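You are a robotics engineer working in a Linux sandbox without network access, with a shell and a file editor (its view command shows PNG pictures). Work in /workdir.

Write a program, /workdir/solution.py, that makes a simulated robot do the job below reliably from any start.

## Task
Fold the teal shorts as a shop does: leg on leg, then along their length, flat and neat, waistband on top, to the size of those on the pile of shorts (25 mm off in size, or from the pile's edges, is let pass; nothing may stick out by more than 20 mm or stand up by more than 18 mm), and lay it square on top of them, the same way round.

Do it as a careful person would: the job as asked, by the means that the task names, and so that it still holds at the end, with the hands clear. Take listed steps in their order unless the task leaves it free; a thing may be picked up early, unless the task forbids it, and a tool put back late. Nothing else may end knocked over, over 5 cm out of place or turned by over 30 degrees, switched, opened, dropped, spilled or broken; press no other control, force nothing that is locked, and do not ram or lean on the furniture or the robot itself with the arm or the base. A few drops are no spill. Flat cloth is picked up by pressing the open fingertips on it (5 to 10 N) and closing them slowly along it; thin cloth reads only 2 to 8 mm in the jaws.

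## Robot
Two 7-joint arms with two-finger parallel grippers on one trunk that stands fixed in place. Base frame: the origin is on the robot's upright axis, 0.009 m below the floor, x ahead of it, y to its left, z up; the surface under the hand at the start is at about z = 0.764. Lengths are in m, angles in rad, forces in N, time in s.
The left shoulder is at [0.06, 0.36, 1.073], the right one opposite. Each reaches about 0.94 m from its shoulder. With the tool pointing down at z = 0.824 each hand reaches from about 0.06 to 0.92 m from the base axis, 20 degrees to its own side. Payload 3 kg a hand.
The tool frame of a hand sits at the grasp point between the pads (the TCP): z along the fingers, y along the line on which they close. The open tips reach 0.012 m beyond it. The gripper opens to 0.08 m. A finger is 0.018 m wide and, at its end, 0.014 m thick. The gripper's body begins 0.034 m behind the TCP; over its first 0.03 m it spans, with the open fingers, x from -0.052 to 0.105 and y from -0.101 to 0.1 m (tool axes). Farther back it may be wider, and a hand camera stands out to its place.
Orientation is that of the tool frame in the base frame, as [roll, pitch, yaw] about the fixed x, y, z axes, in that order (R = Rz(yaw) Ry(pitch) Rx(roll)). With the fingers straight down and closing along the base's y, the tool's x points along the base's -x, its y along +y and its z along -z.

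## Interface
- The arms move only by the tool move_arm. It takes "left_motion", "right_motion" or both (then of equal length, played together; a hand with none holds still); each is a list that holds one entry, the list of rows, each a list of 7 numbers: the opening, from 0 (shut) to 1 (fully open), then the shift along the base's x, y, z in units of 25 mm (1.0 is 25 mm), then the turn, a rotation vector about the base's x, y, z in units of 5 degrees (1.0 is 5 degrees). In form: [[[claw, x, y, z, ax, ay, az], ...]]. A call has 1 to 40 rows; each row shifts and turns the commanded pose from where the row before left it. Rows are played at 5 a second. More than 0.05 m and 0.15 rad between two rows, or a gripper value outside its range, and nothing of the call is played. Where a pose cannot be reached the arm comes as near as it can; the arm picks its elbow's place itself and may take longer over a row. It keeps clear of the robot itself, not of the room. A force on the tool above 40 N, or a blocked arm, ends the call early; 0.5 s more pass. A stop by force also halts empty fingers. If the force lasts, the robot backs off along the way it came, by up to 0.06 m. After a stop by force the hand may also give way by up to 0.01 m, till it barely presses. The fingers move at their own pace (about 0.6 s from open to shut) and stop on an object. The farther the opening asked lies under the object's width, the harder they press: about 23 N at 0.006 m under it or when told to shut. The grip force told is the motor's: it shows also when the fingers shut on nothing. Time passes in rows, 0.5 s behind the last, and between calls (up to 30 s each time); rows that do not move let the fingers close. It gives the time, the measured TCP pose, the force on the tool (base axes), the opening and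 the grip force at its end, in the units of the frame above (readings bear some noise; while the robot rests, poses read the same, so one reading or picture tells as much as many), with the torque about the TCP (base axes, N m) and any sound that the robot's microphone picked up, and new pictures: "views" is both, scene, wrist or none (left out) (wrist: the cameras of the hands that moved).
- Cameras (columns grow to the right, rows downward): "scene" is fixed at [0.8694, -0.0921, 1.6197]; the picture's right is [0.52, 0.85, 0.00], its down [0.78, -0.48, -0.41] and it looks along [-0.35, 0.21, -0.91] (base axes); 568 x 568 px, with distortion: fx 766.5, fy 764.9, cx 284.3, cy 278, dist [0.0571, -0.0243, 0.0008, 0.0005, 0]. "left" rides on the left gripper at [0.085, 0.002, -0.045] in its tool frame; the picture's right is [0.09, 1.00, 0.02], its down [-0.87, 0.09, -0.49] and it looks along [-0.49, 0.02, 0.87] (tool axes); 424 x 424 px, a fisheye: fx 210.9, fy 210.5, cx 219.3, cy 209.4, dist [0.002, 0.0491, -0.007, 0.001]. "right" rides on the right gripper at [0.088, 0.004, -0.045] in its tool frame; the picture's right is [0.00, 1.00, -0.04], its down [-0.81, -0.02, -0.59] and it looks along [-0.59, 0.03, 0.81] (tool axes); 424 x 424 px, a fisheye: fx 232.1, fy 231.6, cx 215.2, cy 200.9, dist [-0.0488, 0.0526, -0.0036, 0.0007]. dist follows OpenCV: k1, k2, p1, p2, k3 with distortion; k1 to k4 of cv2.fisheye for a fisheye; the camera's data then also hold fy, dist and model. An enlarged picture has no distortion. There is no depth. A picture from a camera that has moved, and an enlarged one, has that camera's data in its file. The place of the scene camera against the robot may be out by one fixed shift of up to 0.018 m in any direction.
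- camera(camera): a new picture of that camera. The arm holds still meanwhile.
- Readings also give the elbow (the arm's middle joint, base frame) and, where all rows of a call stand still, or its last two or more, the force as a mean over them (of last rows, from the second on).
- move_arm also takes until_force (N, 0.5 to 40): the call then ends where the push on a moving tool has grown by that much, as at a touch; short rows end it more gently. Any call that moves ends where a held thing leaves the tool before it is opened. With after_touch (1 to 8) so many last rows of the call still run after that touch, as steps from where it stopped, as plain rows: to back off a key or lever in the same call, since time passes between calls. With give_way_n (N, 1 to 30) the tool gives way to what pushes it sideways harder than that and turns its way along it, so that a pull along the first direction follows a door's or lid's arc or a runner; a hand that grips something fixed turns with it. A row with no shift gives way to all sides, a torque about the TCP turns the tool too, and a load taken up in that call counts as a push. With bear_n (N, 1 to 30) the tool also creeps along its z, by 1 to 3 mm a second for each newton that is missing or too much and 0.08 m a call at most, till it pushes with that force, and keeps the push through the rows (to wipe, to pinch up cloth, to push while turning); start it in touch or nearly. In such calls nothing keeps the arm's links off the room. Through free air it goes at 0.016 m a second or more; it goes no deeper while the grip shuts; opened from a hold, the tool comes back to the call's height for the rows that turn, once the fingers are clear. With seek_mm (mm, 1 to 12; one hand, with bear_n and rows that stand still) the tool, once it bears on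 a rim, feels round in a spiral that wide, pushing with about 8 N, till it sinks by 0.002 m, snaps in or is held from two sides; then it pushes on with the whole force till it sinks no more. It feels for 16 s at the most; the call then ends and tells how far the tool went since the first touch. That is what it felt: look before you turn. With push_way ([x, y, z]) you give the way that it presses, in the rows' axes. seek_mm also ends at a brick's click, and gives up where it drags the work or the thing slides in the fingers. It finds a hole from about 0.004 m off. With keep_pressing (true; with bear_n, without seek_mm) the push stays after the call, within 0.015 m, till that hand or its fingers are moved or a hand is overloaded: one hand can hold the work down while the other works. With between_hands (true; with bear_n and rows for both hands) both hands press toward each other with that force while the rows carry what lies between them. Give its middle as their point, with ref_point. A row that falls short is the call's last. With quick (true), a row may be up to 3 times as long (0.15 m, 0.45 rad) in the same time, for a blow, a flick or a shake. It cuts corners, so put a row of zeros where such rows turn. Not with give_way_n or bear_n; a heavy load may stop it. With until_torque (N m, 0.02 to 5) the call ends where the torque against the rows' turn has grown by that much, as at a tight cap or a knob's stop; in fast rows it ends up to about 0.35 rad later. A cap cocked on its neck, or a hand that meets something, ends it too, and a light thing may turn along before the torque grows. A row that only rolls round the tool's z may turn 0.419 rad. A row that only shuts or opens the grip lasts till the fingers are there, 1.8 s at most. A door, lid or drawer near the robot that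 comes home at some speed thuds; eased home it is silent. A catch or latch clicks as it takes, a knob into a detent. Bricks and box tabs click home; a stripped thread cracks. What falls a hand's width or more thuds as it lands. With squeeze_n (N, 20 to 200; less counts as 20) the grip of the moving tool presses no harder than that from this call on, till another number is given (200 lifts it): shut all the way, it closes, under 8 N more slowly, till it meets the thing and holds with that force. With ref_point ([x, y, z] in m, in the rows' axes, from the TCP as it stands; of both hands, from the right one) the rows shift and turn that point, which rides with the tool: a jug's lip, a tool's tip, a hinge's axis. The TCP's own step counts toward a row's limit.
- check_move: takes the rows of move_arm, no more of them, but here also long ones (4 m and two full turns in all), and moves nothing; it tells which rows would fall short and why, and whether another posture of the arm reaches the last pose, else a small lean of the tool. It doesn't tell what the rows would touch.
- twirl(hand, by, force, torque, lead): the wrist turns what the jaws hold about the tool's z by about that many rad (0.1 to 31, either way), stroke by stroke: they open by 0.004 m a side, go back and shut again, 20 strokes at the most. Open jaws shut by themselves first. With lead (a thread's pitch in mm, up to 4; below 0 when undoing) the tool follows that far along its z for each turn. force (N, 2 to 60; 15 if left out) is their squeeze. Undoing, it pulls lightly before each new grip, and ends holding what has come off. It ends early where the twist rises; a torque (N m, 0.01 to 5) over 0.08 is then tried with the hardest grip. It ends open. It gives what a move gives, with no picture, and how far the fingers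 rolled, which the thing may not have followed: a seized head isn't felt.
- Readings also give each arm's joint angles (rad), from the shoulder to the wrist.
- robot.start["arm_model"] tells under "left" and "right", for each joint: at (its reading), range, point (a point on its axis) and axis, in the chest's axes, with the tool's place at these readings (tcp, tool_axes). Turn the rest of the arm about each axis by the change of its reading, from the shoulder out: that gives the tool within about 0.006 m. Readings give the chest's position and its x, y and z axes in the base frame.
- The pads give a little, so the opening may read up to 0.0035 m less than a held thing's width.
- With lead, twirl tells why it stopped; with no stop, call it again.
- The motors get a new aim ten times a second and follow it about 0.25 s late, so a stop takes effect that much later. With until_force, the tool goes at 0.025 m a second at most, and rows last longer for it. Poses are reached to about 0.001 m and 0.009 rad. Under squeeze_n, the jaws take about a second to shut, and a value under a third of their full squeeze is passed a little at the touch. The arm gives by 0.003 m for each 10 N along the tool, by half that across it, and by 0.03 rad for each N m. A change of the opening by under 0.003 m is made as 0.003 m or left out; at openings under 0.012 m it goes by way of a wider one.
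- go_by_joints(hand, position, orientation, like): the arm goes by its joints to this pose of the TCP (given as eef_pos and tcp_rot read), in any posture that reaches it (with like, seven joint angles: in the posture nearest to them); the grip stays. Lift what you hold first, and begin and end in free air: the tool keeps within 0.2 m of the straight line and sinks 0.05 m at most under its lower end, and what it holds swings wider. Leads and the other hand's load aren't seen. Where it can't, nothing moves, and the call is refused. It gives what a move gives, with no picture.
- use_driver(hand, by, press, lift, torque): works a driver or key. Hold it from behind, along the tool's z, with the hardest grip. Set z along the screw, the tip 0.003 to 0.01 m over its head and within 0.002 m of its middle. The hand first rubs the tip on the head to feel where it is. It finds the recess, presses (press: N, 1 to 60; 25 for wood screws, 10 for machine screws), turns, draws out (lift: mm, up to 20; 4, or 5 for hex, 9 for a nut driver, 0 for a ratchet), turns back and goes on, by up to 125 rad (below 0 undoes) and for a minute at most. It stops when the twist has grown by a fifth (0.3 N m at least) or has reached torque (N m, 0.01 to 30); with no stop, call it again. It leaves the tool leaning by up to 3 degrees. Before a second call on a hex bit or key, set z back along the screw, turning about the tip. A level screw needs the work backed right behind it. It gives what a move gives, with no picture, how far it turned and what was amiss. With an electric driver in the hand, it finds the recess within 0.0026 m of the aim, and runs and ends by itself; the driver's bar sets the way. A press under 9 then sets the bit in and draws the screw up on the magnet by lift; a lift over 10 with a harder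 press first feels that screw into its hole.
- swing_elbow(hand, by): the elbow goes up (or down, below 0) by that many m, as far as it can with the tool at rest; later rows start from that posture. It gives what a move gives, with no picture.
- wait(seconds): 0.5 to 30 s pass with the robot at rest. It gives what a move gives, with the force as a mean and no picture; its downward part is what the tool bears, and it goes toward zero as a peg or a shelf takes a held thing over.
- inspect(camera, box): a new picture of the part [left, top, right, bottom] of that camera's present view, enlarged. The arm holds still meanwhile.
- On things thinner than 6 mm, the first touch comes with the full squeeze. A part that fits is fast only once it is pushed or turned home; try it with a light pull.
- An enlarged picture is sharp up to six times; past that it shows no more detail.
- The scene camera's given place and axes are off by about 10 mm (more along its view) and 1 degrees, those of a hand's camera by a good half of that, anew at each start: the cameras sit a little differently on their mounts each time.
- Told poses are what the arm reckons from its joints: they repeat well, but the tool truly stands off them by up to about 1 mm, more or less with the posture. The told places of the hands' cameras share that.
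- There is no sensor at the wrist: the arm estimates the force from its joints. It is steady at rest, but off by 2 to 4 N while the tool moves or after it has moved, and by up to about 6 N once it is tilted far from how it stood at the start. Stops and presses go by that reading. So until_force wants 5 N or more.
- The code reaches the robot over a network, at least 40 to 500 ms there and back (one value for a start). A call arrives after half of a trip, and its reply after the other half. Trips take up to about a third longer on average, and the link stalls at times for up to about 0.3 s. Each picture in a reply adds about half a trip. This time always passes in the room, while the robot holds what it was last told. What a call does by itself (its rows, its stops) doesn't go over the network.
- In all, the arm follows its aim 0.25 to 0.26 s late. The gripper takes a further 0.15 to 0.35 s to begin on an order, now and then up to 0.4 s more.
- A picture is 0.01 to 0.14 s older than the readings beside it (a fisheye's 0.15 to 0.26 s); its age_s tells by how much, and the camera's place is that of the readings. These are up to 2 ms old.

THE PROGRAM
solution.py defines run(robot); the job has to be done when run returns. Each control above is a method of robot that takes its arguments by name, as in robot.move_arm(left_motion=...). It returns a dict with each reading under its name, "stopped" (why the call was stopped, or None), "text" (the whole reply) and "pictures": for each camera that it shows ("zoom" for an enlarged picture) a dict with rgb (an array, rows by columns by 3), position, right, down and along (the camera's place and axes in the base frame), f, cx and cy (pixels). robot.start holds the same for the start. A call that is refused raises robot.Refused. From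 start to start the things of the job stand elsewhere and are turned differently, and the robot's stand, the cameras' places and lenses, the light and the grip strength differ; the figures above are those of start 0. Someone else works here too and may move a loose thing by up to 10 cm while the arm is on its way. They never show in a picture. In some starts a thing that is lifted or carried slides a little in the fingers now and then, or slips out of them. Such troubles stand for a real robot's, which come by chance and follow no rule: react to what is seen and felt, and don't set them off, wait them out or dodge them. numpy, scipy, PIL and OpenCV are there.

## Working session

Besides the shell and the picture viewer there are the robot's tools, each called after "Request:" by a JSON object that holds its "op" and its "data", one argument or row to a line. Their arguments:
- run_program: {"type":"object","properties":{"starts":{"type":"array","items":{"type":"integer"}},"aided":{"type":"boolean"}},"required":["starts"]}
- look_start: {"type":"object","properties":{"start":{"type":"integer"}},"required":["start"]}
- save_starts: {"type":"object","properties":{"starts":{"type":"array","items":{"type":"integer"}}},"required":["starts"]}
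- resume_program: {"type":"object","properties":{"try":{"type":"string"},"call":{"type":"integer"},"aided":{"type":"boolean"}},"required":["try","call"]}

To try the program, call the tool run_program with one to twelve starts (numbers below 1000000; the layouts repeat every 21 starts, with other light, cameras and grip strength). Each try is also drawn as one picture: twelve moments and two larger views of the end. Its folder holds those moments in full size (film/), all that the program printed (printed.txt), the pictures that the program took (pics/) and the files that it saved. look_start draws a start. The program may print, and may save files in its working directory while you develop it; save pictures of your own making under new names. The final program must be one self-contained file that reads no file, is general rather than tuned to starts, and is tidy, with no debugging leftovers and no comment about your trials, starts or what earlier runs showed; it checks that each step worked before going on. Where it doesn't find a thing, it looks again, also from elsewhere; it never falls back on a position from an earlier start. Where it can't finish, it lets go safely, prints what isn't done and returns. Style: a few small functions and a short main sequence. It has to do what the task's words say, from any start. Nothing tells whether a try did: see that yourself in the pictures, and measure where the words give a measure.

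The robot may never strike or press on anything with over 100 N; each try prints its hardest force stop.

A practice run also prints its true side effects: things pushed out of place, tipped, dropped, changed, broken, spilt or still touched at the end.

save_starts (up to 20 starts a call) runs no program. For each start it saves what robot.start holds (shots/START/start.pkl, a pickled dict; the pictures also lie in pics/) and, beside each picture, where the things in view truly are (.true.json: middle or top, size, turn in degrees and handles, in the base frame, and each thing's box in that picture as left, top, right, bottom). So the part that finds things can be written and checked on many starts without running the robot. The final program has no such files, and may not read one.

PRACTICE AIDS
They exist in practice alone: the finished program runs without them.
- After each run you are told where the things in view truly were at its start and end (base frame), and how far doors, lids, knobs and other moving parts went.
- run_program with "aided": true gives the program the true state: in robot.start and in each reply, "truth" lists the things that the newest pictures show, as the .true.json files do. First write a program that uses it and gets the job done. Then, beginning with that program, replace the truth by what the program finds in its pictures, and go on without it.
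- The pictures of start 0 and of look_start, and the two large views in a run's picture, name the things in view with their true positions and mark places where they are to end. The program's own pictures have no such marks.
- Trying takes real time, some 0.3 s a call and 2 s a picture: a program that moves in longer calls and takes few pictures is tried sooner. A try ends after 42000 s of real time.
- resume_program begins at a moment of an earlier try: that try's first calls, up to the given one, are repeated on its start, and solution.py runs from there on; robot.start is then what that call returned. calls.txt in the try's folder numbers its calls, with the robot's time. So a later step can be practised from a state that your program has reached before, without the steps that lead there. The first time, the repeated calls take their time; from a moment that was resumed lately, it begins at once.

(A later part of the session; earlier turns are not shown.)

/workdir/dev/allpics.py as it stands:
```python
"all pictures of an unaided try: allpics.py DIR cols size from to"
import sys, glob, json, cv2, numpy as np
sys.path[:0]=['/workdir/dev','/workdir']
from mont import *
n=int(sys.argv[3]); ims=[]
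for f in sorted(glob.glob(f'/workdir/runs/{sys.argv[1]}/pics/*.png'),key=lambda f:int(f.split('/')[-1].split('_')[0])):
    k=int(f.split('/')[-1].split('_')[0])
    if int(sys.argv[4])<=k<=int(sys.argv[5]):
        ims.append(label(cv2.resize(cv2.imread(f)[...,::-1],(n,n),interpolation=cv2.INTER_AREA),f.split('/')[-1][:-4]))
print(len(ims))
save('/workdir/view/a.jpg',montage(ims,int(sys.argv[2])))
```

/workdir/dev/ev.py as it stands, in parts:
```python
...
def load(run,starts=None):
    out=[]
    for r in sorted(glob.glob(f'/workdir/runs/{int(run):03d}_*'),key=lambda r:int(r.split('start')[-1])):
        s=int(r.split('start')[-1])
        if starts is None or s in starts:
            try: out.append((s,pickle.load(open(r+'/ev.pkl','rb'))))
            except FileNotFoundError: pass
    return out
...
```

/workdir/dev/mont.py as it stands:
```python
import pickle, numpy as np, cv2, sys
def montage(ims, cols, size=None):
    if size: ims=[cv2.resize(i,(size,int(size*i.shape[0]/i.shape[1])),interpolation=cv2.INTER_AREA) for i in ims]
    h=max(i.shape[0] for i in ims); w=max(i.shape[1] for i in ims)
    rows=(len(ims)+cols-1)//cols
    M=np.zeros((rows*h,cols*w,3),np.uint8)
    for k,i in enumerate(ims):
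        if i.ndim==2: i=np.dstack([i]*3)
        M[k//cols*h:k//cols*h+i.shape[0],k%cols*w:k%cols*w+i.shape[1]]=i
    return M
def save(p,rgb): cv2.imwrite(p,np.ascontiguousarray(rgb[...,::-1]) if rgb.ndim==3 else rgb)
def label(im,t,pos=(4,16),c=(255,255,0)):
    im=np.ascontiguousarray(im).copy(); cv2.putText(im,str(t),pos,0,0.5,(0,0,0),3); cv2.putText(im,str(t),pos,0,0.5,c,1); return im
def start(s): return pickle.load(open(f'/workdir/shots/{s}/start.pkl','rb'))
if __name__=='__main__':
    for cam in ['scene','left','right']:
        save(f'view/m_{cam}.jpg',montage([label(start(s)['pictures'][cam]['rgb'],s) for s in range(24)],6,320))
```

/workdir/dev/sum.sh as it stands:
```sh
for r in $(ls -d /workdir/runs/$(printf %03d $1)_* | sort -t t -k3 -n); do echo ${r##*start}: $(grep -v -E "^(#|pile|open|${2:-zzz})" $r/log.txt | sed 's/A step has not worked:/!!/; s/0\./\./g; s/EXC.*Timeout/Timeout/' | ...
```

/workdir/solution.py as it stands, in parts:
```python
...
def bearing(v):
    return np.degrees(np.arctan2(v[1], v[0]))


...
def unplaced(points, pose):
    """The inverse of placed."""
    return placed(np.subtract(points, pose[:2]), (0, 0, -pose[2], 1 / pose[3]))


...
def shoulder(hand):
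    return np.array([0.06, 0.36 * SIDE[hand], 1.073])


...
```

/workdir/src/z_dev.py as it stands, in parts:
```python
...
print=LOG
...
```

```bash
cd /workdir && cat > dev/tf.py <<'E'
import sys,glob,re,pickle; import numpy as np
rows=[]
for f in sorted(glob.glob('/workdir/runs/0[5-9]*/log.txt')):
    L=open(f).read().split('\n')
    try: D=pickle.load(open(f[:-7]+'ev.pkl','rb'))
    except Exception: continue
    for i,l in enumerate(L):
        if l.startswith('too far'):
            tf=float(l.split()[2]); x,y=map(float,re.search(r'l\((\S+) (\S+)',L[i-1]).groups())
            e=D['edge'][0]+D['edge'][1]*(y+0.07)
            nxt=[k for k in L[i+1:i+45] if not k.startswith('#')][:2]
            rows.append((round(x-max(tf,0)-e,3),f.split('/')[-2],int(f.split('/')[-2].split('start')[1])%21,'tf',tf,'end',x,y,'edge',round(e,3),round(D['edge'][1],2),[n[:34] for n in nxt]))
for r in sorted(rows)[:32]: print(*r)
print(len(rows), np.percentile([r[0] for r in rows],[25,50,75]))
E
python dev/tf.py; python dev/allpics.py 084_start157 4 330 186 216
```

```text
0.138 084_start164 17 tf 0.119 end 0.745 0.137 edge 0.488 -0.11 ['waist 0.165 -15.803', 'flat [0.846, 0.31, 2.682, 1.0] -0.']
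0.145 083_start143 17 tf 0.092 end 0.722 0.13 edge 0.485 -0.11 ['waist 0.163 -17.103', 'flat [0.855, 0.285, 1.511, 1.0] -0']
0.149 083_start143 17 tf 0.111 end 0.746 0.125 edge 0.486 -0.11 ['waist 0.177 -10.739', 'flat [0.87, 0.303, -0.0, 1.0] 0.00']
0.151 072_start52 10 tf 0.115 end 0.755 0.125 edge 0.489 -0.09 ['waist 0.184 -16.074', 'flat [0.894, 0.26, 3.41, 1.0] -0.0']
0.153 074_start101 17 tf 0.079 end 0.723 0.123 edge 0.491 -0.11 ['waist 0.191 -16.44', 'flat [0.87, 0.286, 2.953, 1.0] -0.']
0.156 066_start17 17 tf 0.101 end 0.745 0.123 edge 0.488 -0.12 ['waist 0.167 -13.536', 'flat [0.858, 0.296, 3.241, 1.0] -0']
0.157 084_start157 10 tf 0.081 end 0.723 0.117 edge 0.485 -0.08 ['A step has not worked: the shorts ', 'A step has not worked: the shorts ']
0.163 084_start151 4 tf 0.094 end 0.72 0.138 edge 0.463 -0.09 ['waist 0.161 -18.435', 'flat [0.861, 0.295, 0.0, 1.0] -0.0']
0.166 074_start88 4 tf 0.094 end 0.727 0.134 edge 0.467 -0.11 ['waist 0.18 -15.422', 'flat [0.831, 0.295, -10.529, 1.0] ']
0.168 083_start130 4 tf 0.093 end 0.718 0.136 edge 0.457 -0.09 ['waist 0.181 -11.497', 'flat [0.846, 0.312, 6.008, 1.0] -0']
0.175 058_start10 10 tf 0.075 end 0.732 0.104 edge 0.482 -0.08 ['pile [0.588, -0.046, 9.261, 1.002]', 'waist 0.168 -15.524']
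0.175 058_start4 4 tf 0.082 end 0.714 0.137 edge 0.457 -0.09 ['pile [0.583, -0.007, 6.74, 0.995] ', 'waist 0.171 -10.125']
0.175 066_start4 4 tf 0.081 end 0.713 0.139 edge 0.457 -0.09 ['waist 0.162 -16.091', 'flat [0.867, 0.291, -1.732, 1.0] -']
0.183 072_start46 4 tf 0.093 end 0.739 0.12 edge 0.463 -0.08 ['waist 0.173 -14.036', 'flat [0.867, 0.29, 2.41, 1.0] -0.0']
0.183 072_start53 11 tf 0.085 end 0.746 0.099 edge 0.478 -0.05 ['waist 0.176 -13.799', 'flat [0.876, 0.253, 4.779, 1.0] -0']
0.183 084_start158 11 tf 0.054 end 0.709 0.099 edge 0.472 -0.06 ['waist 0.187 -21.631', 'flat [0.861, 0.258, 0.866, 1.0] 0.']
0.186 056_start20 20 tf 0.072 end 0.75 0.075 edge 0.492 -0.07 ['pile [0.607, -0.077, 8.371, 0.962]', 'waist 0.172 -13.069']
0.186 073_start53 11 tf 0.075 end 0.739 0.094 edge 0.478 -0.05 ['waist 0.176 -17.819', 'flat [0.873, 0.243, -0.0, 1.0] 0.0']
0.188 074_start83 20 tf 0.037 end 0.714 0.075 edge 0.489 -0.07 ['waist 0.18 -10.561', 'flat [0.876, 0.231, 1.223, 1.0] -0']
0.189 066_start20 20 tf 0.051 end 0.732 0.07 edge 0.492 -0.07 ['waist 0.165 -15.803', 'flat [0.882, 0.235, 5.436, 1.0] -0']
0.189 073_start83 20 tf 0.061 end 0.737 0.076 edge 0.487 -0.07 ['waist 0.179 -13.57', 'flat [0.879, 0.232, -0.136, 1.0] 0']
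0.194 058_start11 11 tf 0.065 end 0.73 0.094 edge 0.471 -0.03 ['pile [0.577, -0.061, 8.422, 0.947]', 'waist 0.181 -19.335']
0.194 072_start56 14 tf 0.06 end 0.697 0.132 edge 0.443 -0.09 ['waist 0.171 -15.255', 'flat [0.831, 0.324, 4.812, 1.0] -0']
0.194 073_start56 14 tf 0.05 end 0.69 0.127 edge 0.446 -0.09 ['waist 0.158 -9.819', 'flat [0.834, 0.314, 2.614, 1.0] -0']
0.196 074_start98 14 tf 0.066 end 0.706 0.126 edge 0.444 -0.08 ['waist 0.18 -15.422', 'flat [0.837, 0.319, 4.677, 1.0] -0']
0.197 084_start161 14 tf 0.073 end 0.711 0.123 edge 0.441 -0.07 ['waist 0.186 -17.85', 'flat [0.834, 0.299, 0.476, 1.0] -0']
0.198 083_start140 14 tf 0.074 end 0.71 0.125 edge 0.438 -0.07 ['waist 0.189 -17.571', 'flat [0.822, 0.316, 5.116, 1.0] 0.']
0.201 084_start149 2 tf 0.053 end 0.736 0.056 edge 0.482 -0.03 ['waist 0.194 -13.392', 'flat [0.87, 0.225, 4.897, 1.0] 0.0']
0.203 058_start14 14 tf 0.043 end 0.688 0.119 edge 0.442 -0.08 ['pile [0.57, 0.014, 2.331, 1.021] 0', 'waist 0.17 -14.281']
0.205 084_start165 18 tf 0.023 end 0.719 0.035 edge 0.491 0.04 ['waist 0.18 -14.5', 'flat [0.882, 0.223, 2.614, 1.0] -0']
0.206 056_start15 15 tf 0.058 end 0.756 0.04 edge 0.492 -0.12 ['pile [0.619, -0.11, 7.546, 0.978] ', 'waist 0.166 -12.529']
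0.206 083_start138 12 tf 0.059 end 0.684 0.137 edge 0.419 -0.07 ['waist 0.188 -16.699', 'flat [0.801, 0.298, 2.071, 1.0] -0']
92 [0.194  0.2145 0.238 ]
7
```

View /workdir/view/a.jpg

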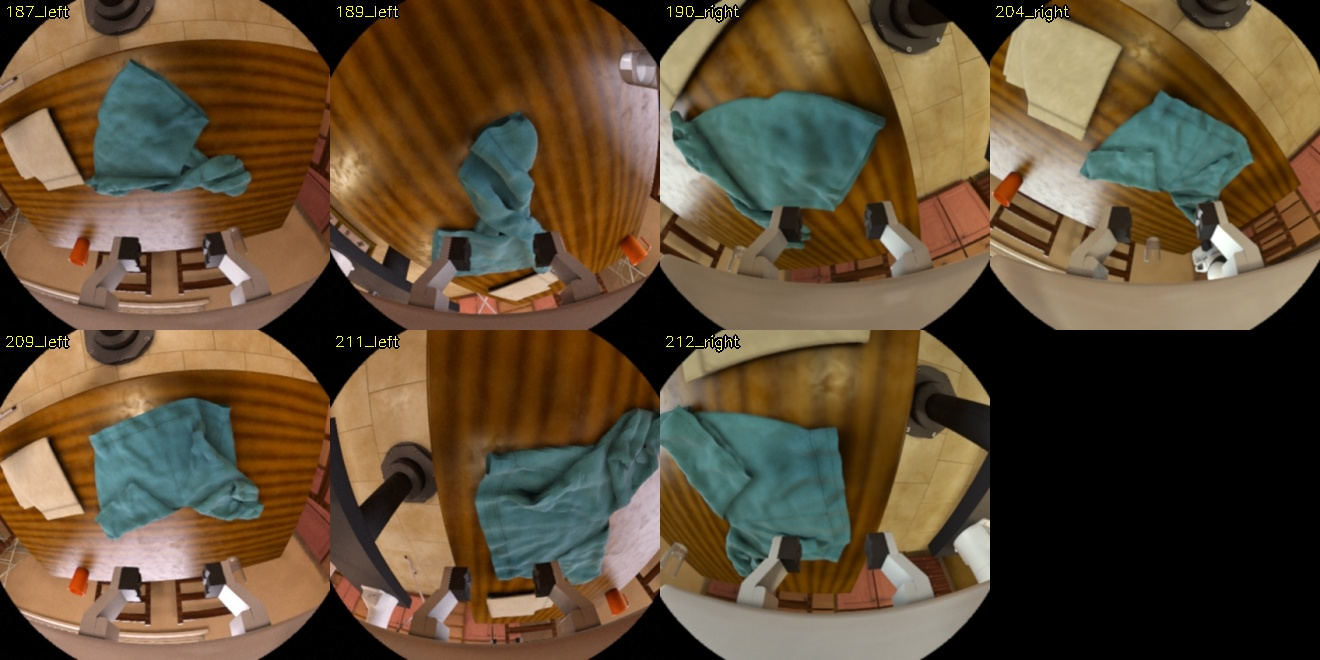

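```bash
cd /workdir && ls runs/084_start157/pics | grep png | sort -n | sed -n '38,62p' | tr '\n' ' '; ls runs/084_start157/film; python dev/allpics.py 084_start157 4 380 220 262; sed -n '200,216p' runs/084_start157/calls.txt | cut -c1-100
```

```text
182_right.png 187_left.png 189_left.png 190_right.png 204_right.png 209_left.png 211_left.png 212_right.png 226_right.png 231_left.png 233_left.png 235_left.png 252_left.png 258_left.png 260_left.png 262_left.png 267_left.png 270_left.png 272_left.png 277_left.png 279_left.png 281_left.png 287_left.png 289_left.png 291_left.png 00_0s.png
01_29s.png
02_56s.png
03_91s.png
04_121s.png
05_161s.png
06_206s.png
07_260s.png
08_331s.png
09_416s.png
10_518s.png
11_626s.png
8
200 458.8 s move_arm
201 466.9 s move_arm
202 467.8 s move_arm
203 469.3 s move_arm
204 473.8 s move_arm
205 474.9 s move_arm
206 477.5 s move_arm
207 479.5 s move_arm
208 480.5 s move_arm
209 482.8 s move_arm
210 484.7 s move_arm
211 485.6 s move_arm
212 487.0 s move_arm
213 488.5 s move_arm
214 488.7 s camera
215 490.2 s move_arm
216 491.5 s move_arm
```

View /workdir/view/a.jpg

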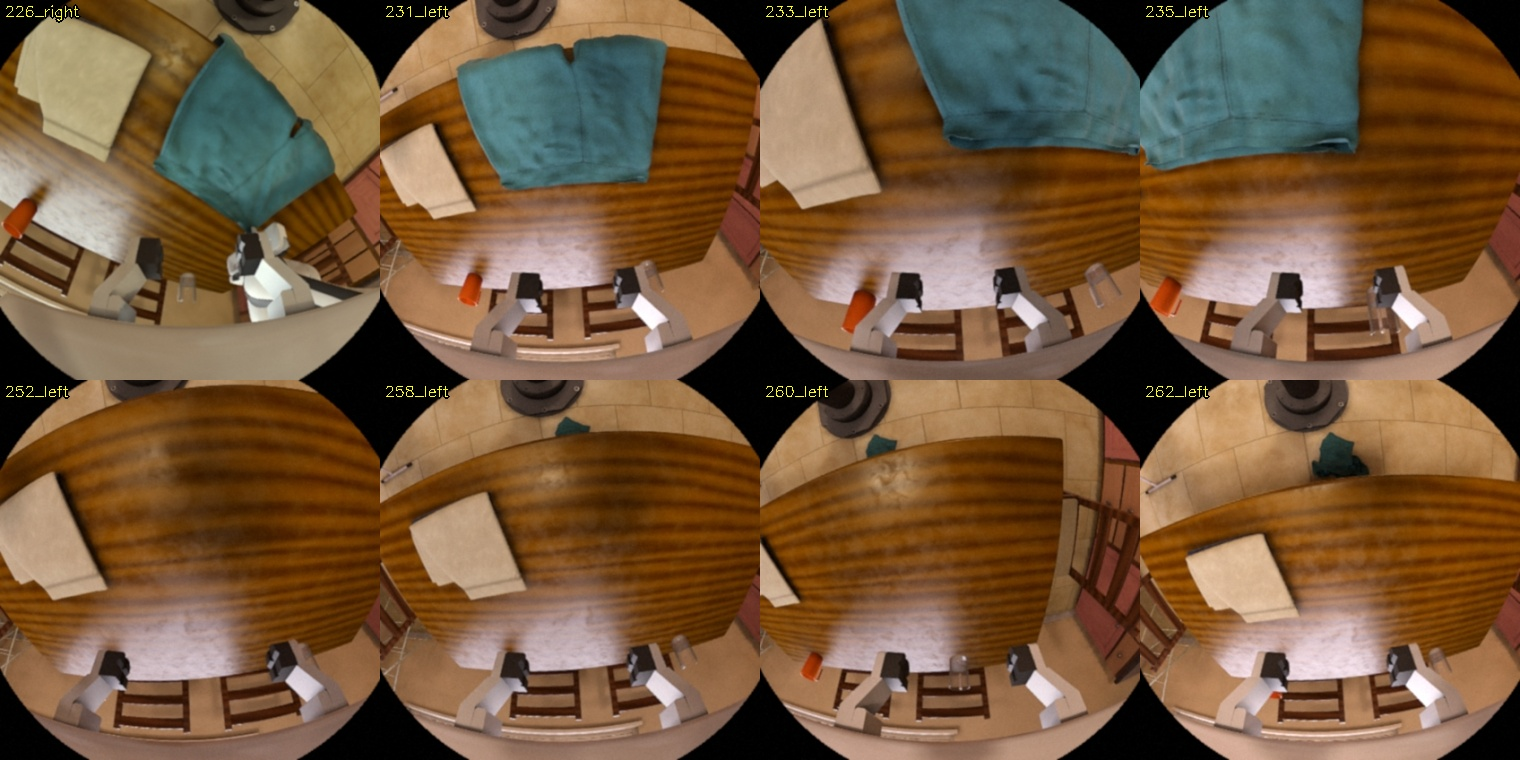

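```bash
cd /workdir && cat > dev/wr.py <<'E'
import sys; sys.path[:0]=['/workdir/dev','/workdir']
from ev import *
import solution as S
rows=[]
for run in (72,73,74,83,84):
  for s,D in load(run):
    R=[e for e in D['ev'] if e[0]=='read']
    for i,e in enumerate(R):
        if e[2].endswith('take_folded_waist/pinch/grip'):
            r=e[3]; p=np.array(r['right_eef_pos']); Q=S.Rotation.from_euler('xyz',r['right_tcp_rot']); pt=Q.apply(S.Z); off=p-0.21*pt-S.shoulder('right')
            m=np.hypot(off@pt,np.linalg.norm(np.cross(off,pt))-0.088)-0.705
            cam=p+Q.apply([0.105,0,-0.045]); u=S.unplaced(cam[:2],D['pile'])
            rows.append((int(1e3*m),s,s%21,'q4',round(r['right_joint angles'][3],2),'cam',(1e3*u).round().tolist(),round(1e3*(cam[2]-D['table'])),'F',round(np.linalg.norm(r['right_contact_force'])),'w',round(1e3*r['right_width'],1),'turn',round(S.bearing(Q.apply(S.X))+90)))
for r in sorted(rows)[::-1][:30]: print(*r)
print('turn, near ones',[r[-1] for r in sorted(rows)[:25]])
print('cam across min',sorted(r[6][1] for r in rows)[:8])
W=[]
for run in (83,84):
  for s,D in load(run):
    for e in D['ev']:
        if e[0]=='read' and e[2].endswith('wipe_flat') and e[3]['right_eef_pos'][2]<D['table']+0.035:
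            r=e[3]; p=np.array(r['right_eef_pos']); Q=S.Rotation.from_euler('xyz',r['right_tcp_rot']); cam=p+Q.apply([0.105,0,-0.045]); u=S.unplaced(cam[:2],D['pile'])
            if 0<u[0]<0.26 and u[1]<0: W.append((round(1e3*(cam[2]-D['table'])),round(r['right_contact_force'][2])))
print(W)
E
python dev/wr.py; grep -h "take_folded_waist.*out of reach" runs/0[6-8]*/log.txt | wc -l
```

```text
-15 51 9 q4 1.04 cam [151.0, 34.0] 32 F 5 w 9.2 turn -7
-15 45 3 q4 1.04 cam [197.0, 37.0] 33 F 4 w 7.0 turn -10
-16 63 0 q4 1.04 cam [141.0, 26.0] 33 F 7 w 8.5 turn -8
-17 86 2 q4 1.05 cam [148.0, 31.0] 33 F 6 w 8.2 turn -12
-19 44 2 q4 1.08 cam [148.0, 20.0] 34 F 8 w 6.2 turn -9
-21 78 15 q4 1.1 cam [105.0, 33.0] 33 F 8 w 7.4 turn -14
-21 56 14 q4 1.09 cam [98.0, -1.0] 33 F 7 w 7.4 turn -11
-21 50 8 q4 1.09 cam [155.0, 27.0] 36 F 8 w 6.8 turn -12
-22 93 9 q4 1.1 cam [142.0, 32.0] 34 F 6 w 7.3 turn -12
-23 147 0 q4 1.11 cam [125.0, 27.0] 33 F 5 w 6.0 turn -10
-24 61 19 q4 1.12 cam [142.0, 36.0] 35 F 6 w 7.8 turn -11
-25 56 14 q4 1.13 cam [81.0, 12.0] 33 F 5 w 8.4 turn -16
-25 46 4 q4 1.12 cam [80.0, 21.0] 35 F 7 w 7.9 turn -15
-26 159 12 q4 1.14 cam [168.0, 17.0] 34 F 7 w 7.8 turn -11
-26 88 4 q4 1.14 cam [75.0, 31.0] 34 F 5 w 9.0 turn -16
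-26 58 16 q4 1.14 cam [152.0, 40.0] 36 F 7 w 7.3 turn -15
-26 53 11 q4 1.14 cam [115.0, 34.0] 36 F 9 w 7.7 turn -19
-26 47 5 q4 1.13 cam [168.0, 37.0] 33 F 5 w 7.1 turn -15
-27 58 16 q4 1.15 cam [152.0, 49.0] 33 F 5 w 8.8 turn -11
-27 44 2 q4 1.15 cam [129.0, 32.0] 33 F 6 w 6.5 turn -15
-28 152 5 q4 1.16 cam [172.0, 22.0] 32 F 5 w 7.2 turn -13
-28 83 20 q4 1.15 cam [105.0, 24.0] 32 F 4 w 7.2 turn -11
-28 69 6 q4 1.15 cam [184.0, 17.0] 32 F 6 w 6.6 turn -11
-28 45 3 q4 1.15 cam [187.0, 26.0] 32 F 3 w 8.0 turn -11
-29 139 13 q4 1.16 cam [171.0, 11.0] 33 F 8 w 7.8 turn -11
-29 132 6 q4 1.16 cam [179.0, 26.0] 32 F 7 w 13.0 turn -12
-29 85 1 q4 1.16 cam [193.0, 68.0] 32 F 5 w 7.2 turn -7
-29 54 12 q4 1.17 cam [158.0, 23.0] 36 F 8 w 7.2 turn -11
-31 143 17 q4 1.17 cam [70.0, 13.0] 31 F 4 w 7.3 turn -11
-32 150 3 q4 1.19 cam [193.0, 4.0] 32 F 5 w 9.4 turn -8
turn, near ones [-18, -18, -22, -17, -15, -9, -15, -18, -17, -17, -14, -15, -12, -11, -12, -11, -16, -17, -14, -10, -16, -15, -17, -14, -19]
cam across min [-28.0, -11.0, -9.0, -4.0, -1.0, -1.0, 0.0, -0.0]
[(32, -1), (33, -1), (33, 0), (32, 0), (32, 0), (32, 0), (33, 1), (32, 1), (32, 1), (32, 2), (32, 1), (33, 0), (31, 2), (32, 1), (32, 1), (31, 1), (34, 0), (31, 0), (32, 0), (32, 0), (31, -2), (33, -1), (33, 1), (33, 1), (32, 2), (33, 0), (33, 2), (32, 0), (33, 2), (32, 0), (33, 0), (32, 1), (32, 0), (33, 1), (32, -1), (32, 2), (32, -2), (32, 1), (33, 0), (33, 0)]
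7
```

```bash
cd /workdir && grep "take_folded_waist.*out of reach" runs/0[6-8]*/log.txt | sed 's/hand out of reach, approached as far as the arm can//' | cut -c1-290; python - <<'E'
import sys; sys.path[:0]=['/workdir/dev','/workdir']
exec(open('/workdir/dev/wr.py').read().split('for r in sorted')[0])
print([(r[1],r[2],r[0]) for r in sorted(rows) if r[2] in (17,10,4,11,20,14)])
E
grep -h -A6 -E "^span 0.3[0-8]" runs/08[34]*/log.txt | grep "on top" | tr '\n' ';'
```

```text
runs/066_start13/log.txt:#110 1935|212 fold_onto_pile/take_folded_waist/pinch l(0.781 0.192 0.791) F2 w60.1 r(0.773 0.048 0.798) F3 w60.4  ['right : row 2 (row 2: the arm is stretched; short by 0.006 m and 0.0 rad)']
runs/066_start13/log.txt:#121 2054|232 fold_onto_pile/take_folded_waist/pinch l(0.768 0.187 0.781) F3 w60.1 r(0.768 0.049 0.787) F2 w60.1  ['right : row 4 (row 4: the arm is stretched; short by 0.007 m and 0.0 rad)']
runs/072_start45/log.txt:#126 1657|265 fold_along/take_folded_waist/pinch l(0.817 0.194 0.881) F0 w60.4 r(0.785 0.014 0.898) F2 w59.5  ['right : row 8 (row 8: the arm is stretched; short by 0.023 m and 0.017 rad)']
runs/072_start53/log.txt:#123 1648|247 fold_onto_pile/fold_along/take_folded_waist l(0.860 0.221 0.924) F1 w39.7 r(0.580 -0.249 1.014) F2 w40.3  ['left : row 11 (row 11: the arm is stretched; short by 0.015 m and 0.14 rad)']
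runs/072_start53/log.txt:#124 1651|250 fold_along/take_folded_waist/pinch l(0.858 0.226 0.899) F1 w59.8 r(0.782 -0.011 0.921) F1 w60.2  ['left : row 7 (row 7: the arm is stretched; short by 0.005 m and 0.017 rad)']
runs/073_start58/log.txt:#113 2047|270 fold_onto_pile/take_folded_waist l(0.825 0.151 0.900) F3 w80.1 r(0.579 -0.149 0.997) F2 w40.3  ['left : row 13 (row 13: the arm is stretched; short by 0.005 m and 0.052 rad)']
runs/073_start58/log.txt:#114 2049|272 fold_onto_pile/take_folded_waist/pinch l(0.825 0.152 0.865) F2 w59.8 r(0.789 0.016 0.827) F3 w60.2  ['left : row 8 (row 8: the arm is stretched; short by 0.038 m and 0.0 rad)']
[(161, 14, -65), (158, 11, -62), (101, 17, -59), (140, 14, -54), (130, 4, -43), (164, 17, -41), (52, 10, -39), (98, 14, -38), (143, 17, -37), (83, 20, -36), (151, 4, -34), (53, 11, -33), (143, 17, -31), (83, 20, -28), (53, 11, -26), (88, 4, -26), (46, 4, -25), (56, 14, -25), (56, 14, -21)]
on top 0.118 0.165;on top 0.146 0.48;on top 0.144 0.477;on top 0.154 0.492;on top 0.146 0.0;on top 0.147 0.459;on top 0.144 0.468;on top 0.152 0.483;on top 0.156 0.498;on top 0.153 0.489;on top 0.139 0.468;on top 0.148 0.519;on top 0.144 0.51;on top 0.105 0.306;on top 0.145 0.453;on top 0.153 0.483;on top 0.142 0.456;on top 0.154 0.492;on top 0.151 0.483;on top 0.154 0.474;on top 0.145 0.474;on top 0.131 0.459;on top 0.124 0.414;on top 0.146 0.459;on top 0.111 0.333;on top 0.138 0.444;on top 0.142 0.459;on top 0.15 0.009;on top 0.155 0.525;on top 0.122 0.456;
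```

```bash
cd /workdir && grep -B3 "not worked" runs/084_start160/log.txt runs/084_start149/log.txt runs/084_start161/log.txt | cut -d/ -f3- | cut -c1-150; python dev/ev.py 84 "f=find_shorts|check_lie" cols=7 res=0.005 starts=[160,149]
```

```text
log.txt-#59 882|106 spread/take_corners/pinch l(0.631 0.444 0.791) F1 w3.9 r(0.665 -0.026 0.790) F1 w6.3  
log.txt-#60 922|109 fold_onto_pile/spread/stretch l(0.581 0.407 1.282) F1 w3.9 r(0.579 -0.026 1.282) F2 w5.6  
log.txt-#61 1021|117 fold_onto_pile/spread/stretch l(0.581 0.599 1.283) F1 w0.0 r(0.580 -0.031 1.282) F4 w5.5 stopped in row 25 (left hand): the held 
log.txt:A step has not worked: the cloth slipped out of the fingers
--
log.txt-#123 2114|236 spread/take_corners/pinch l(0.531 0.371 0.790) F1 w4.7 r(0.511 -0.025 0.789) F2 w5.0  
log.txt-#124 2140|239 fold_onto_pile/spread/stretch l(0.579 0.368 1.282) F1 w4.7 r(0.581 0.011 1.283) F2 w5.0  
log.txt-#125 2220|250 fold_onto_pile/spread/stretch l(0.580 0.593 1.283) F2 w0.0 r(0.580 -0.025 1.282) F2 w4.5 stopped in row 30 (right hand): the for
log.txt:A step has not worked: the cloth slipped out of the fingers
--
log.txt-#209 3552|410 spread/take_corners/pinch l(0.519 0.420 0.790) F2 w8.3 r(0.507 0.122 0.791) F3 w3.2  
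log.txt-#210 3586|412 fold_onto_pile/spread/stretch l(0.580 0.319 1.282) F1 w8.3 r(0.580 0.060 1.282) F2 w2.0  
log.txt-#211 3629|416 fold_onto_pile/spread/stretch l(0.580 0.408 1.282) F3 w0.0 r(0.581 0.035 1.281) F3 w2.0 stopped in row 12 (left hand): the held 
log.txt:A step has not worked: the cloth slipped out of the fingers
--
log.txt-#269 4200|526 fold_onto_pile/spread/find_shorts l(0.650 0.190 1.122) F1 w39.9 r(0.580 -0.150 1.012) F2 w40.3  
log.txt-open 1.122 [0.044, 0.202, 0.273]
log.txt-#271 4203|528 fold_onto_pile/spread/take_corners l(0.591 0.260 0.963) F1 w39.9 r(0.784 -0.061 0.963) F3 w40.3  
log.txt:A step has not worked: there is no room to pinch the corners
--
log.txt-#44 592|95 spread/draw_over_edge/let_go l(0.769 0.340 0.815) F2 w3.7 r(0.769 0.107 0.913) F2 w40.1  
log.txt-#45 632|98 spread/draw_over_edge/check_lie l(0.769 0.340 0.815) F4 w3.7 r(0.620 0.023 1.102) F1 w40.1  
log.txt-on top 0.091 0.162
log.txt:A step has not worked: too much of the shorts hangs over the edge
--
log.txt-#104 2007|244 fold_onto_pile/spread/find_shorts l(0.650 0.229 1.122) F2 w39.8 r(0.580 -0.150 1.013) F1 w39.8  
log.txt-open 0.994 [0.03, 0.197, 0.29]
log.txt-#106 2010|247 fold_onto_pile/spread/take_corners l(0.694 0.433 0.963) F1 w39.8 r(0.586 0.215 0.963) F1 w39.8  
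log.txt:A step has not worked: there is no room to pinch the corners
--
log.txt-#99 1848|212 fold_leg_on_leg/pinch/grip l(0.682 0.483 0.767) F1 w8.6 r(0.579 -0.149 1.003) F3 w40.3  
log.txt-#100 1863|214 fold_onto_pile/fold_leg_on_leg/pinch l(0.682 0.483 0.781) F3 w8.3 r(0.579 -0.149 1.003) F3 w40.3  
log.txt-#101 1887|216 fold_onto_pile/fold_leg_on_leg l(0.691 0.361 0.904) F2 w0.0 r(0.580 -0.149 1.003) F3 w40.3 stopped in row 8 (left hand): the hel
log.txt:A step has not worked: the cloth slipped out of the fingers
```

View /workdir/view/a.jpg

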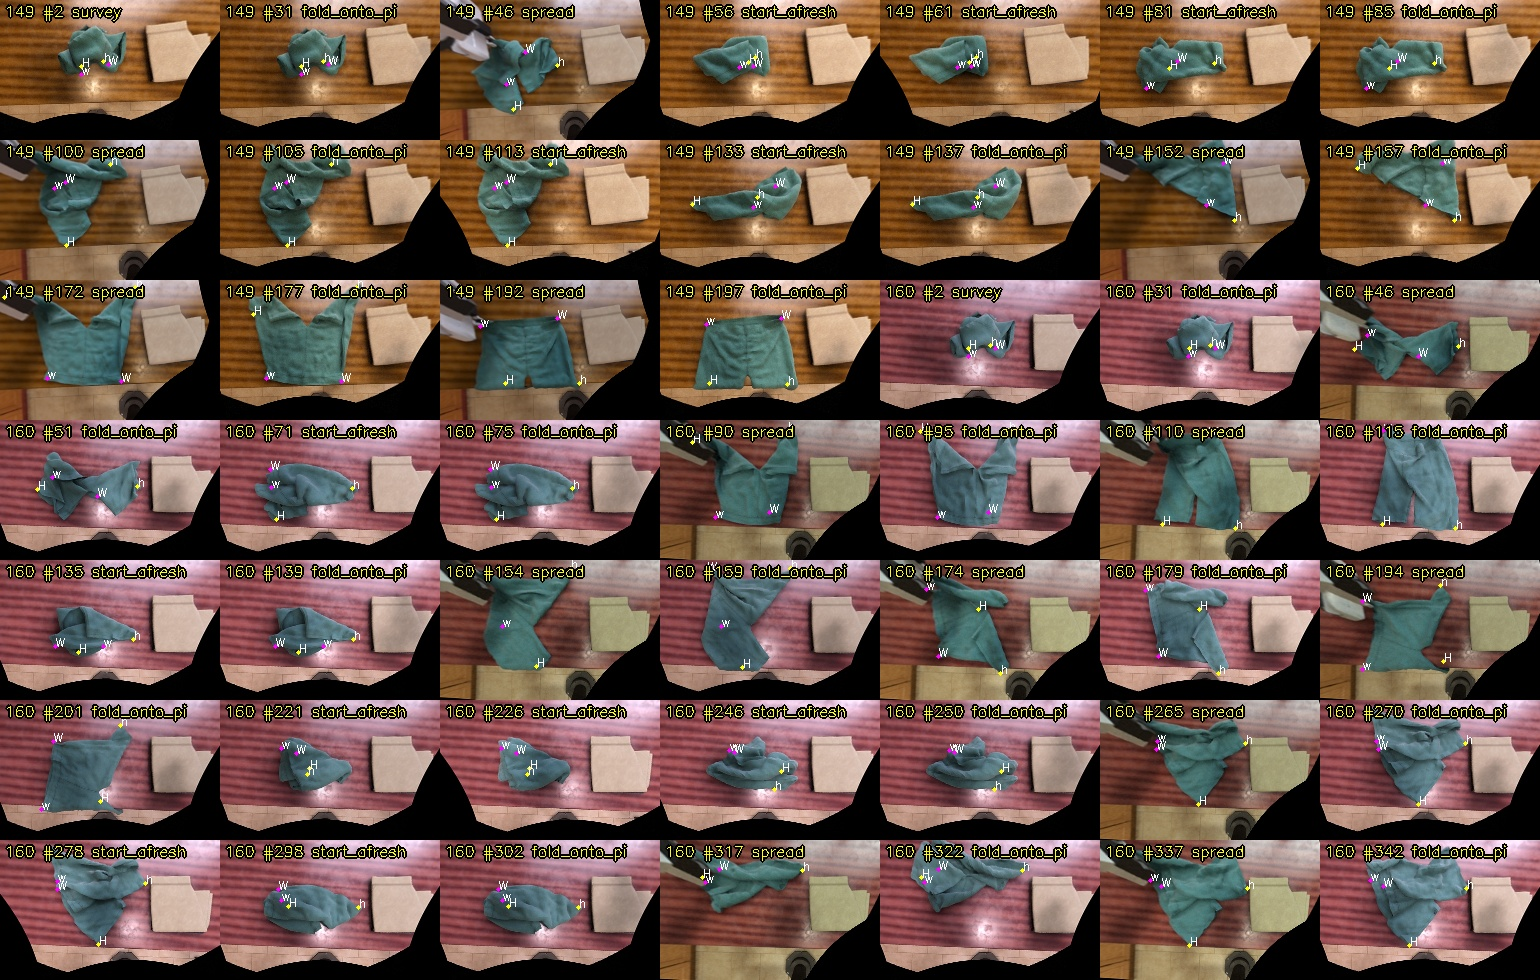

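```bash
cd /workdir && python - <<'E'
import sys; sys.path[:0]=['/workdir/dev','/workdir']
from ev import *
rows=[]
for run in (66,72,73,74,83,84):
  for s,D in load(run):
    R=[e for e in D['ev'] if e[0]=='read' and e[2].endswith('stretch')]
    n=0; sl=[]
    for a,b in zip(R,R[1:]):
        if b[1]==a[1]+1:
            n+=1
            for h in ('left','right'):
                if b[3][h+'_width']<0.0008: sl.append((h[0],round(a[3][h+'_width']*1e3,1),round(b[3]['left_eef_pos'][1]-b[3]['right_eef_pos'][1],2)))
    if R: rows.append((R[0][3]['left_gripper_force'],R[0][3]['right_gripper_force'],s,n,sl))
print(len(rows),sum(r[3] for r in rows),np.percentile([r[0] for r in rows],[0,10,50,90,100]))
for r in sorted(rows):
    if r[4]: print(r)
E
grep -h "slipped out of the fingers" -B1 runs/0{66,72,73,74,83,84}*/log.txt | grep '^#' | awk '{print $3}' | sort | uniq -c
```

```text
72 268 [ 5.2   8.91 29.3  41.88 44.1 ]
(6.4, 22.1, 160, 12, [('l', 3.9, 0.63), ('l', 4.7, 0.62), ('l', 8.3, 0.37)])
(7.7, 26.0, 15, 4, [('r', 3.7, 0.59)])
(13.9, 23.1, 0, 5, [('r', 4.6, 0.65)])
(32.9, 33.0, 86, 4, [('r', 4.4, 0.6)])
(41.9, 42.4, 69, 4, [('r', 4.8, 0.66)])
      1 fold_onto_pile/fold_leg_on_leg
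      4 fold_onto_pile/lay_on_pile/carry_fold
      1 fold_onto_pile/spread/draw_over_edge
      7 fold_onto_pile/spread/stretch
      1 lay_on_pile/swing_out/carry_fold
```

```bash
cd /workdir && python - <<'E'
import sys; sys.path[:0]=['/workdir/dev','/workdir']
from ev import *
for s,D in load(84):
    R=[e for e in D['ev'] if e[0]=='read' and e[2].endswith('stretch')]
    print(s,' '.join('%.0f/%.0f'%(e[3]['left_gripper_force'],e[3]['right_gripper_force']) for e in R))
E
```

```text
149 21/21 22/21 21/21 21/21 21/21 21/21 21/21 21/21 4/19 4/20
150 8/21 8/5 27/5 26/4 25/26 26/26
151 33/33 33/33 5/8 5/8 32/7 32/7
152 33/32 33/33 4/33 33/33 31/33 31/33
154 9/39 9/39 39/9 39/8 8/39 8/39
155 43/32 44/29 8/12 7/12 25/13 26/13
157 9/24 8/22 31/4 31/0 6/23 6/24 31/14 31/14 7/31 6/31 31/8 31/8 31/32 31/31
158 38/40 39/38 39/39 39/39 39/26 39/26
160 6/22 6/22 5/17 20/16 25/25 25/25 6/24 6/25 3/5 19/3 20/25 20/25 25/7 25/6 12/25 25/24 13/25 20/25 25/10 25/10 25/4 25/4 4/3 5/3 25/4
161 22/21 21/21 21/4 22/4 21/21 21/21 21/11 21/11 4/8 3/21
164 38/37 37/37 37/4 37/4 37/37 37/37 7/24 6/24 15/37 15/37
165 42/28 42/28 41/42 42/42 39/12 39/11
```

```bash
cd /workdir && python - <<'E'
import sys; sys.path[:0]=['/workdir/dev','/workdir']
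from ev import *
for s,D in load(84,[160,154,151]):
    for h in ('left','right'):
        line=[]; 
        for e in D['ev']:
            if e[0]!='read': continue
            w=e[3][h+'_width']*1e3
            if w<11.5: line.append('%.1f:%.0f'%(w,e[3][h+'_gripper_force']))
            elif line: print(s,h[0],' '.join(line[:9])); line=[]
E
grep -l squeeze_n src_0*/*.py runs/*/solution.py 2>/dev/null | head
```

```text
151 l 4.7:33 4.6:33 4.4:33 4.4:33 4.4:33 4.4:33 4.4:33 4.4:33
151 l 3.9:6 3.9:6 3.9:5 3.5:5 3.5:5 3.5:4 3.5:5 3.5:5 3.5:5
151 l 10.6:32 10.6:32 10.6:32 10.6:32 10.6:32 10.6:32 10.6:32 10.6:32 10.6:31
151 l 3.1:33 3.1:33 3.1:33 3.1:33 3.2:33 3.1:33
151 l 6.3:14 6.3:14 6.1:14 5.1:33 5.1:33
151 l 8.4:33 8.4:33 7.8:32 7.8:32 7.8:31 7.8:32 7.7:32 7.7:31
151 r 9.2:33 3.9:33 3.8:33 3.8:33 3.8:33
151 r 4.9:8 4.9:8 4.9:8 4.9:8 4.9:8 4.9:8
151 r 8.1:22 8.1:22 3.7:8 3.5:7 3.5:7 3.5:7
151 r 7.7:21 7.7:20 7.1:18 7.0:19 7.0:19
151 r 7.2:23 7.2:24 6.7:21 6.6:21 6.6:22 6.6:21 6.6:21 6.7:22
154 l 8.5:16 8.5:17 7.0:11 6.5:9 6.5:9 6.5:9 6.5:9 6.5:9 6.5:9
154 l 2.2:39 2.2:39 2.2:39 2.2:39 2.2:39 2.2:39 2.2:39 2.2:39 2.2:39
154 l 3.5:9 3.5:8 3.5:8 3.5:8 3.5:8 3.5:8 3.5:9 3.5:9 3.5:8
154 l 4.0:5 4.0:5 3.7:5 4.0:5 4.0:6 4.0:5
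154 l 9.0:35 9.0:35 9.0:34 9.0:35 9.0:35
154 l 9.0:38 9.0:38 7.0:31 7.0:31 7.0:31 7.0:30 6.7:30 6.7:30
154 r 6.5:14 6.5:15 4.3:39 4.0:39 4.0:39 4.0:38
154 r 4.5:9 4.5:9 4.5:9 4.5:9 4.5:8 4.3:8
154 r 3.5:39 3.5:39 2.7:39 2.7:39 2.7:39 2.7:39
154 r 8.3:5 8.3:5 5.0:36 5.0:35 5.0:35
154 r 8.0:30 8.0:30 8.0:29 8.0:29 7.7:28 7.7:28 7.7:28 7.7:28
160 l 7.6:9 6.8:8 6.5:6 6.5:6 6.6:6 6.6:7 6.6:7 6.6:7
160 l 4.0:6 4.0:6 3.9:5 3.9:5 0.0:20 0.0:20
160 l 6.8:11 4.0:25 3.9:25 3.9:25 3.9:25 3.9:25 3.9:25 3.9:25
160 l 8.1:13 8.1:13 7.6:12 5.3:6 5.3:6 5.1:6 5.1:6 5.1:6 5.1:6
160 l 5.6:5 5.6:5 4.7:3 4.7:3 0.0:19 0.0:20
160 l 7.8:24 7.8:24 7.3:22 6.3:20 6.3:20 6.0:20 6.0:19 6.0:20 6.0:20
160 l 5.1:24 5.1:25 5.0:24 4.8:25 4.8:25 4.8:25 4.8:25 4.8:25 4.8:25
160 l 6.7:13 6.7:14 6.2:12 6.0:12 5.3:25 5.3:25 5.3:25 5.3:25 5.3:25
160 l 8.3:13 8.3:13 8.3:13 8.3:13 0.0:20 0.0:20
160 l 6.3:14 6.3:14 3.4:25 3.3:25 3.3:26 3.3:25 3.3:25 3.1:25
160 l 9.0:25 9.0:25 8.4:25 9.0:25 9.0:25 8.9:25 8.9:24 8.9:25 8.9:25
160 l 7.6:10 7.6:10 6.6:7 6.4:6 6.4:7 6.4:6 6.4:6 6.0:6
160 l 5.6:16 5.6:16 4.6:25 4.5:25 4.5:25 4.5:25 4.5:25 4.5:25 4.5:25
160 l 3.9:5 3.9:6 3.9:5 3.7:4 3.9:5 3.7:5 3.7:5 3.7:5 3.7:5
160 r 9.6:23 9.2:22 9.2:22 9.1:22 9.1:22
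160 r 8.3:23 8.3:24 6.3:19 5.6:17 5.5:16 5.5:16 5.5:16 5.5:17 5.5:16
160 r 6.0:11 6.0:11 5.4:25 5.4:25 5.3:25
160 r 4.3:6 4.3:5 3.9:5 2.3:24 2.3:25 2.2:25
160 r 5.5:7 5.4:6 5.0:4 5.0:5 4.5:3 4.5:4 4.5:3 4.5:4 4.5:3
160 r 4.6:25 4.6:25 4.6:25 4.4:25 4.4:25 4.3:24
160 r 4.7:8 4.7:8 4.5:7 4.2:7 4.2:6 4.2:6
160 r 8.5:25 8.5:25 8.3:26 8.4:25 8.4:24 8.5:24
160 r 3.9:5 3.9:5 3.2:3 2.0:25 2.0:25 2.0:25 2.0:25 2.0:24 2.0:25
160 r 7.2:20 7.2:20 6.3:18 3.4:10 3.4:10 3.3:10
160 r 6.7:7 6.7:6 5.6:4 5.4:4 5.4:4 5.3:3
160 r 4.0:4 4.0:3 4.0:4 4.0:3 3.9:3 3.9:3
```

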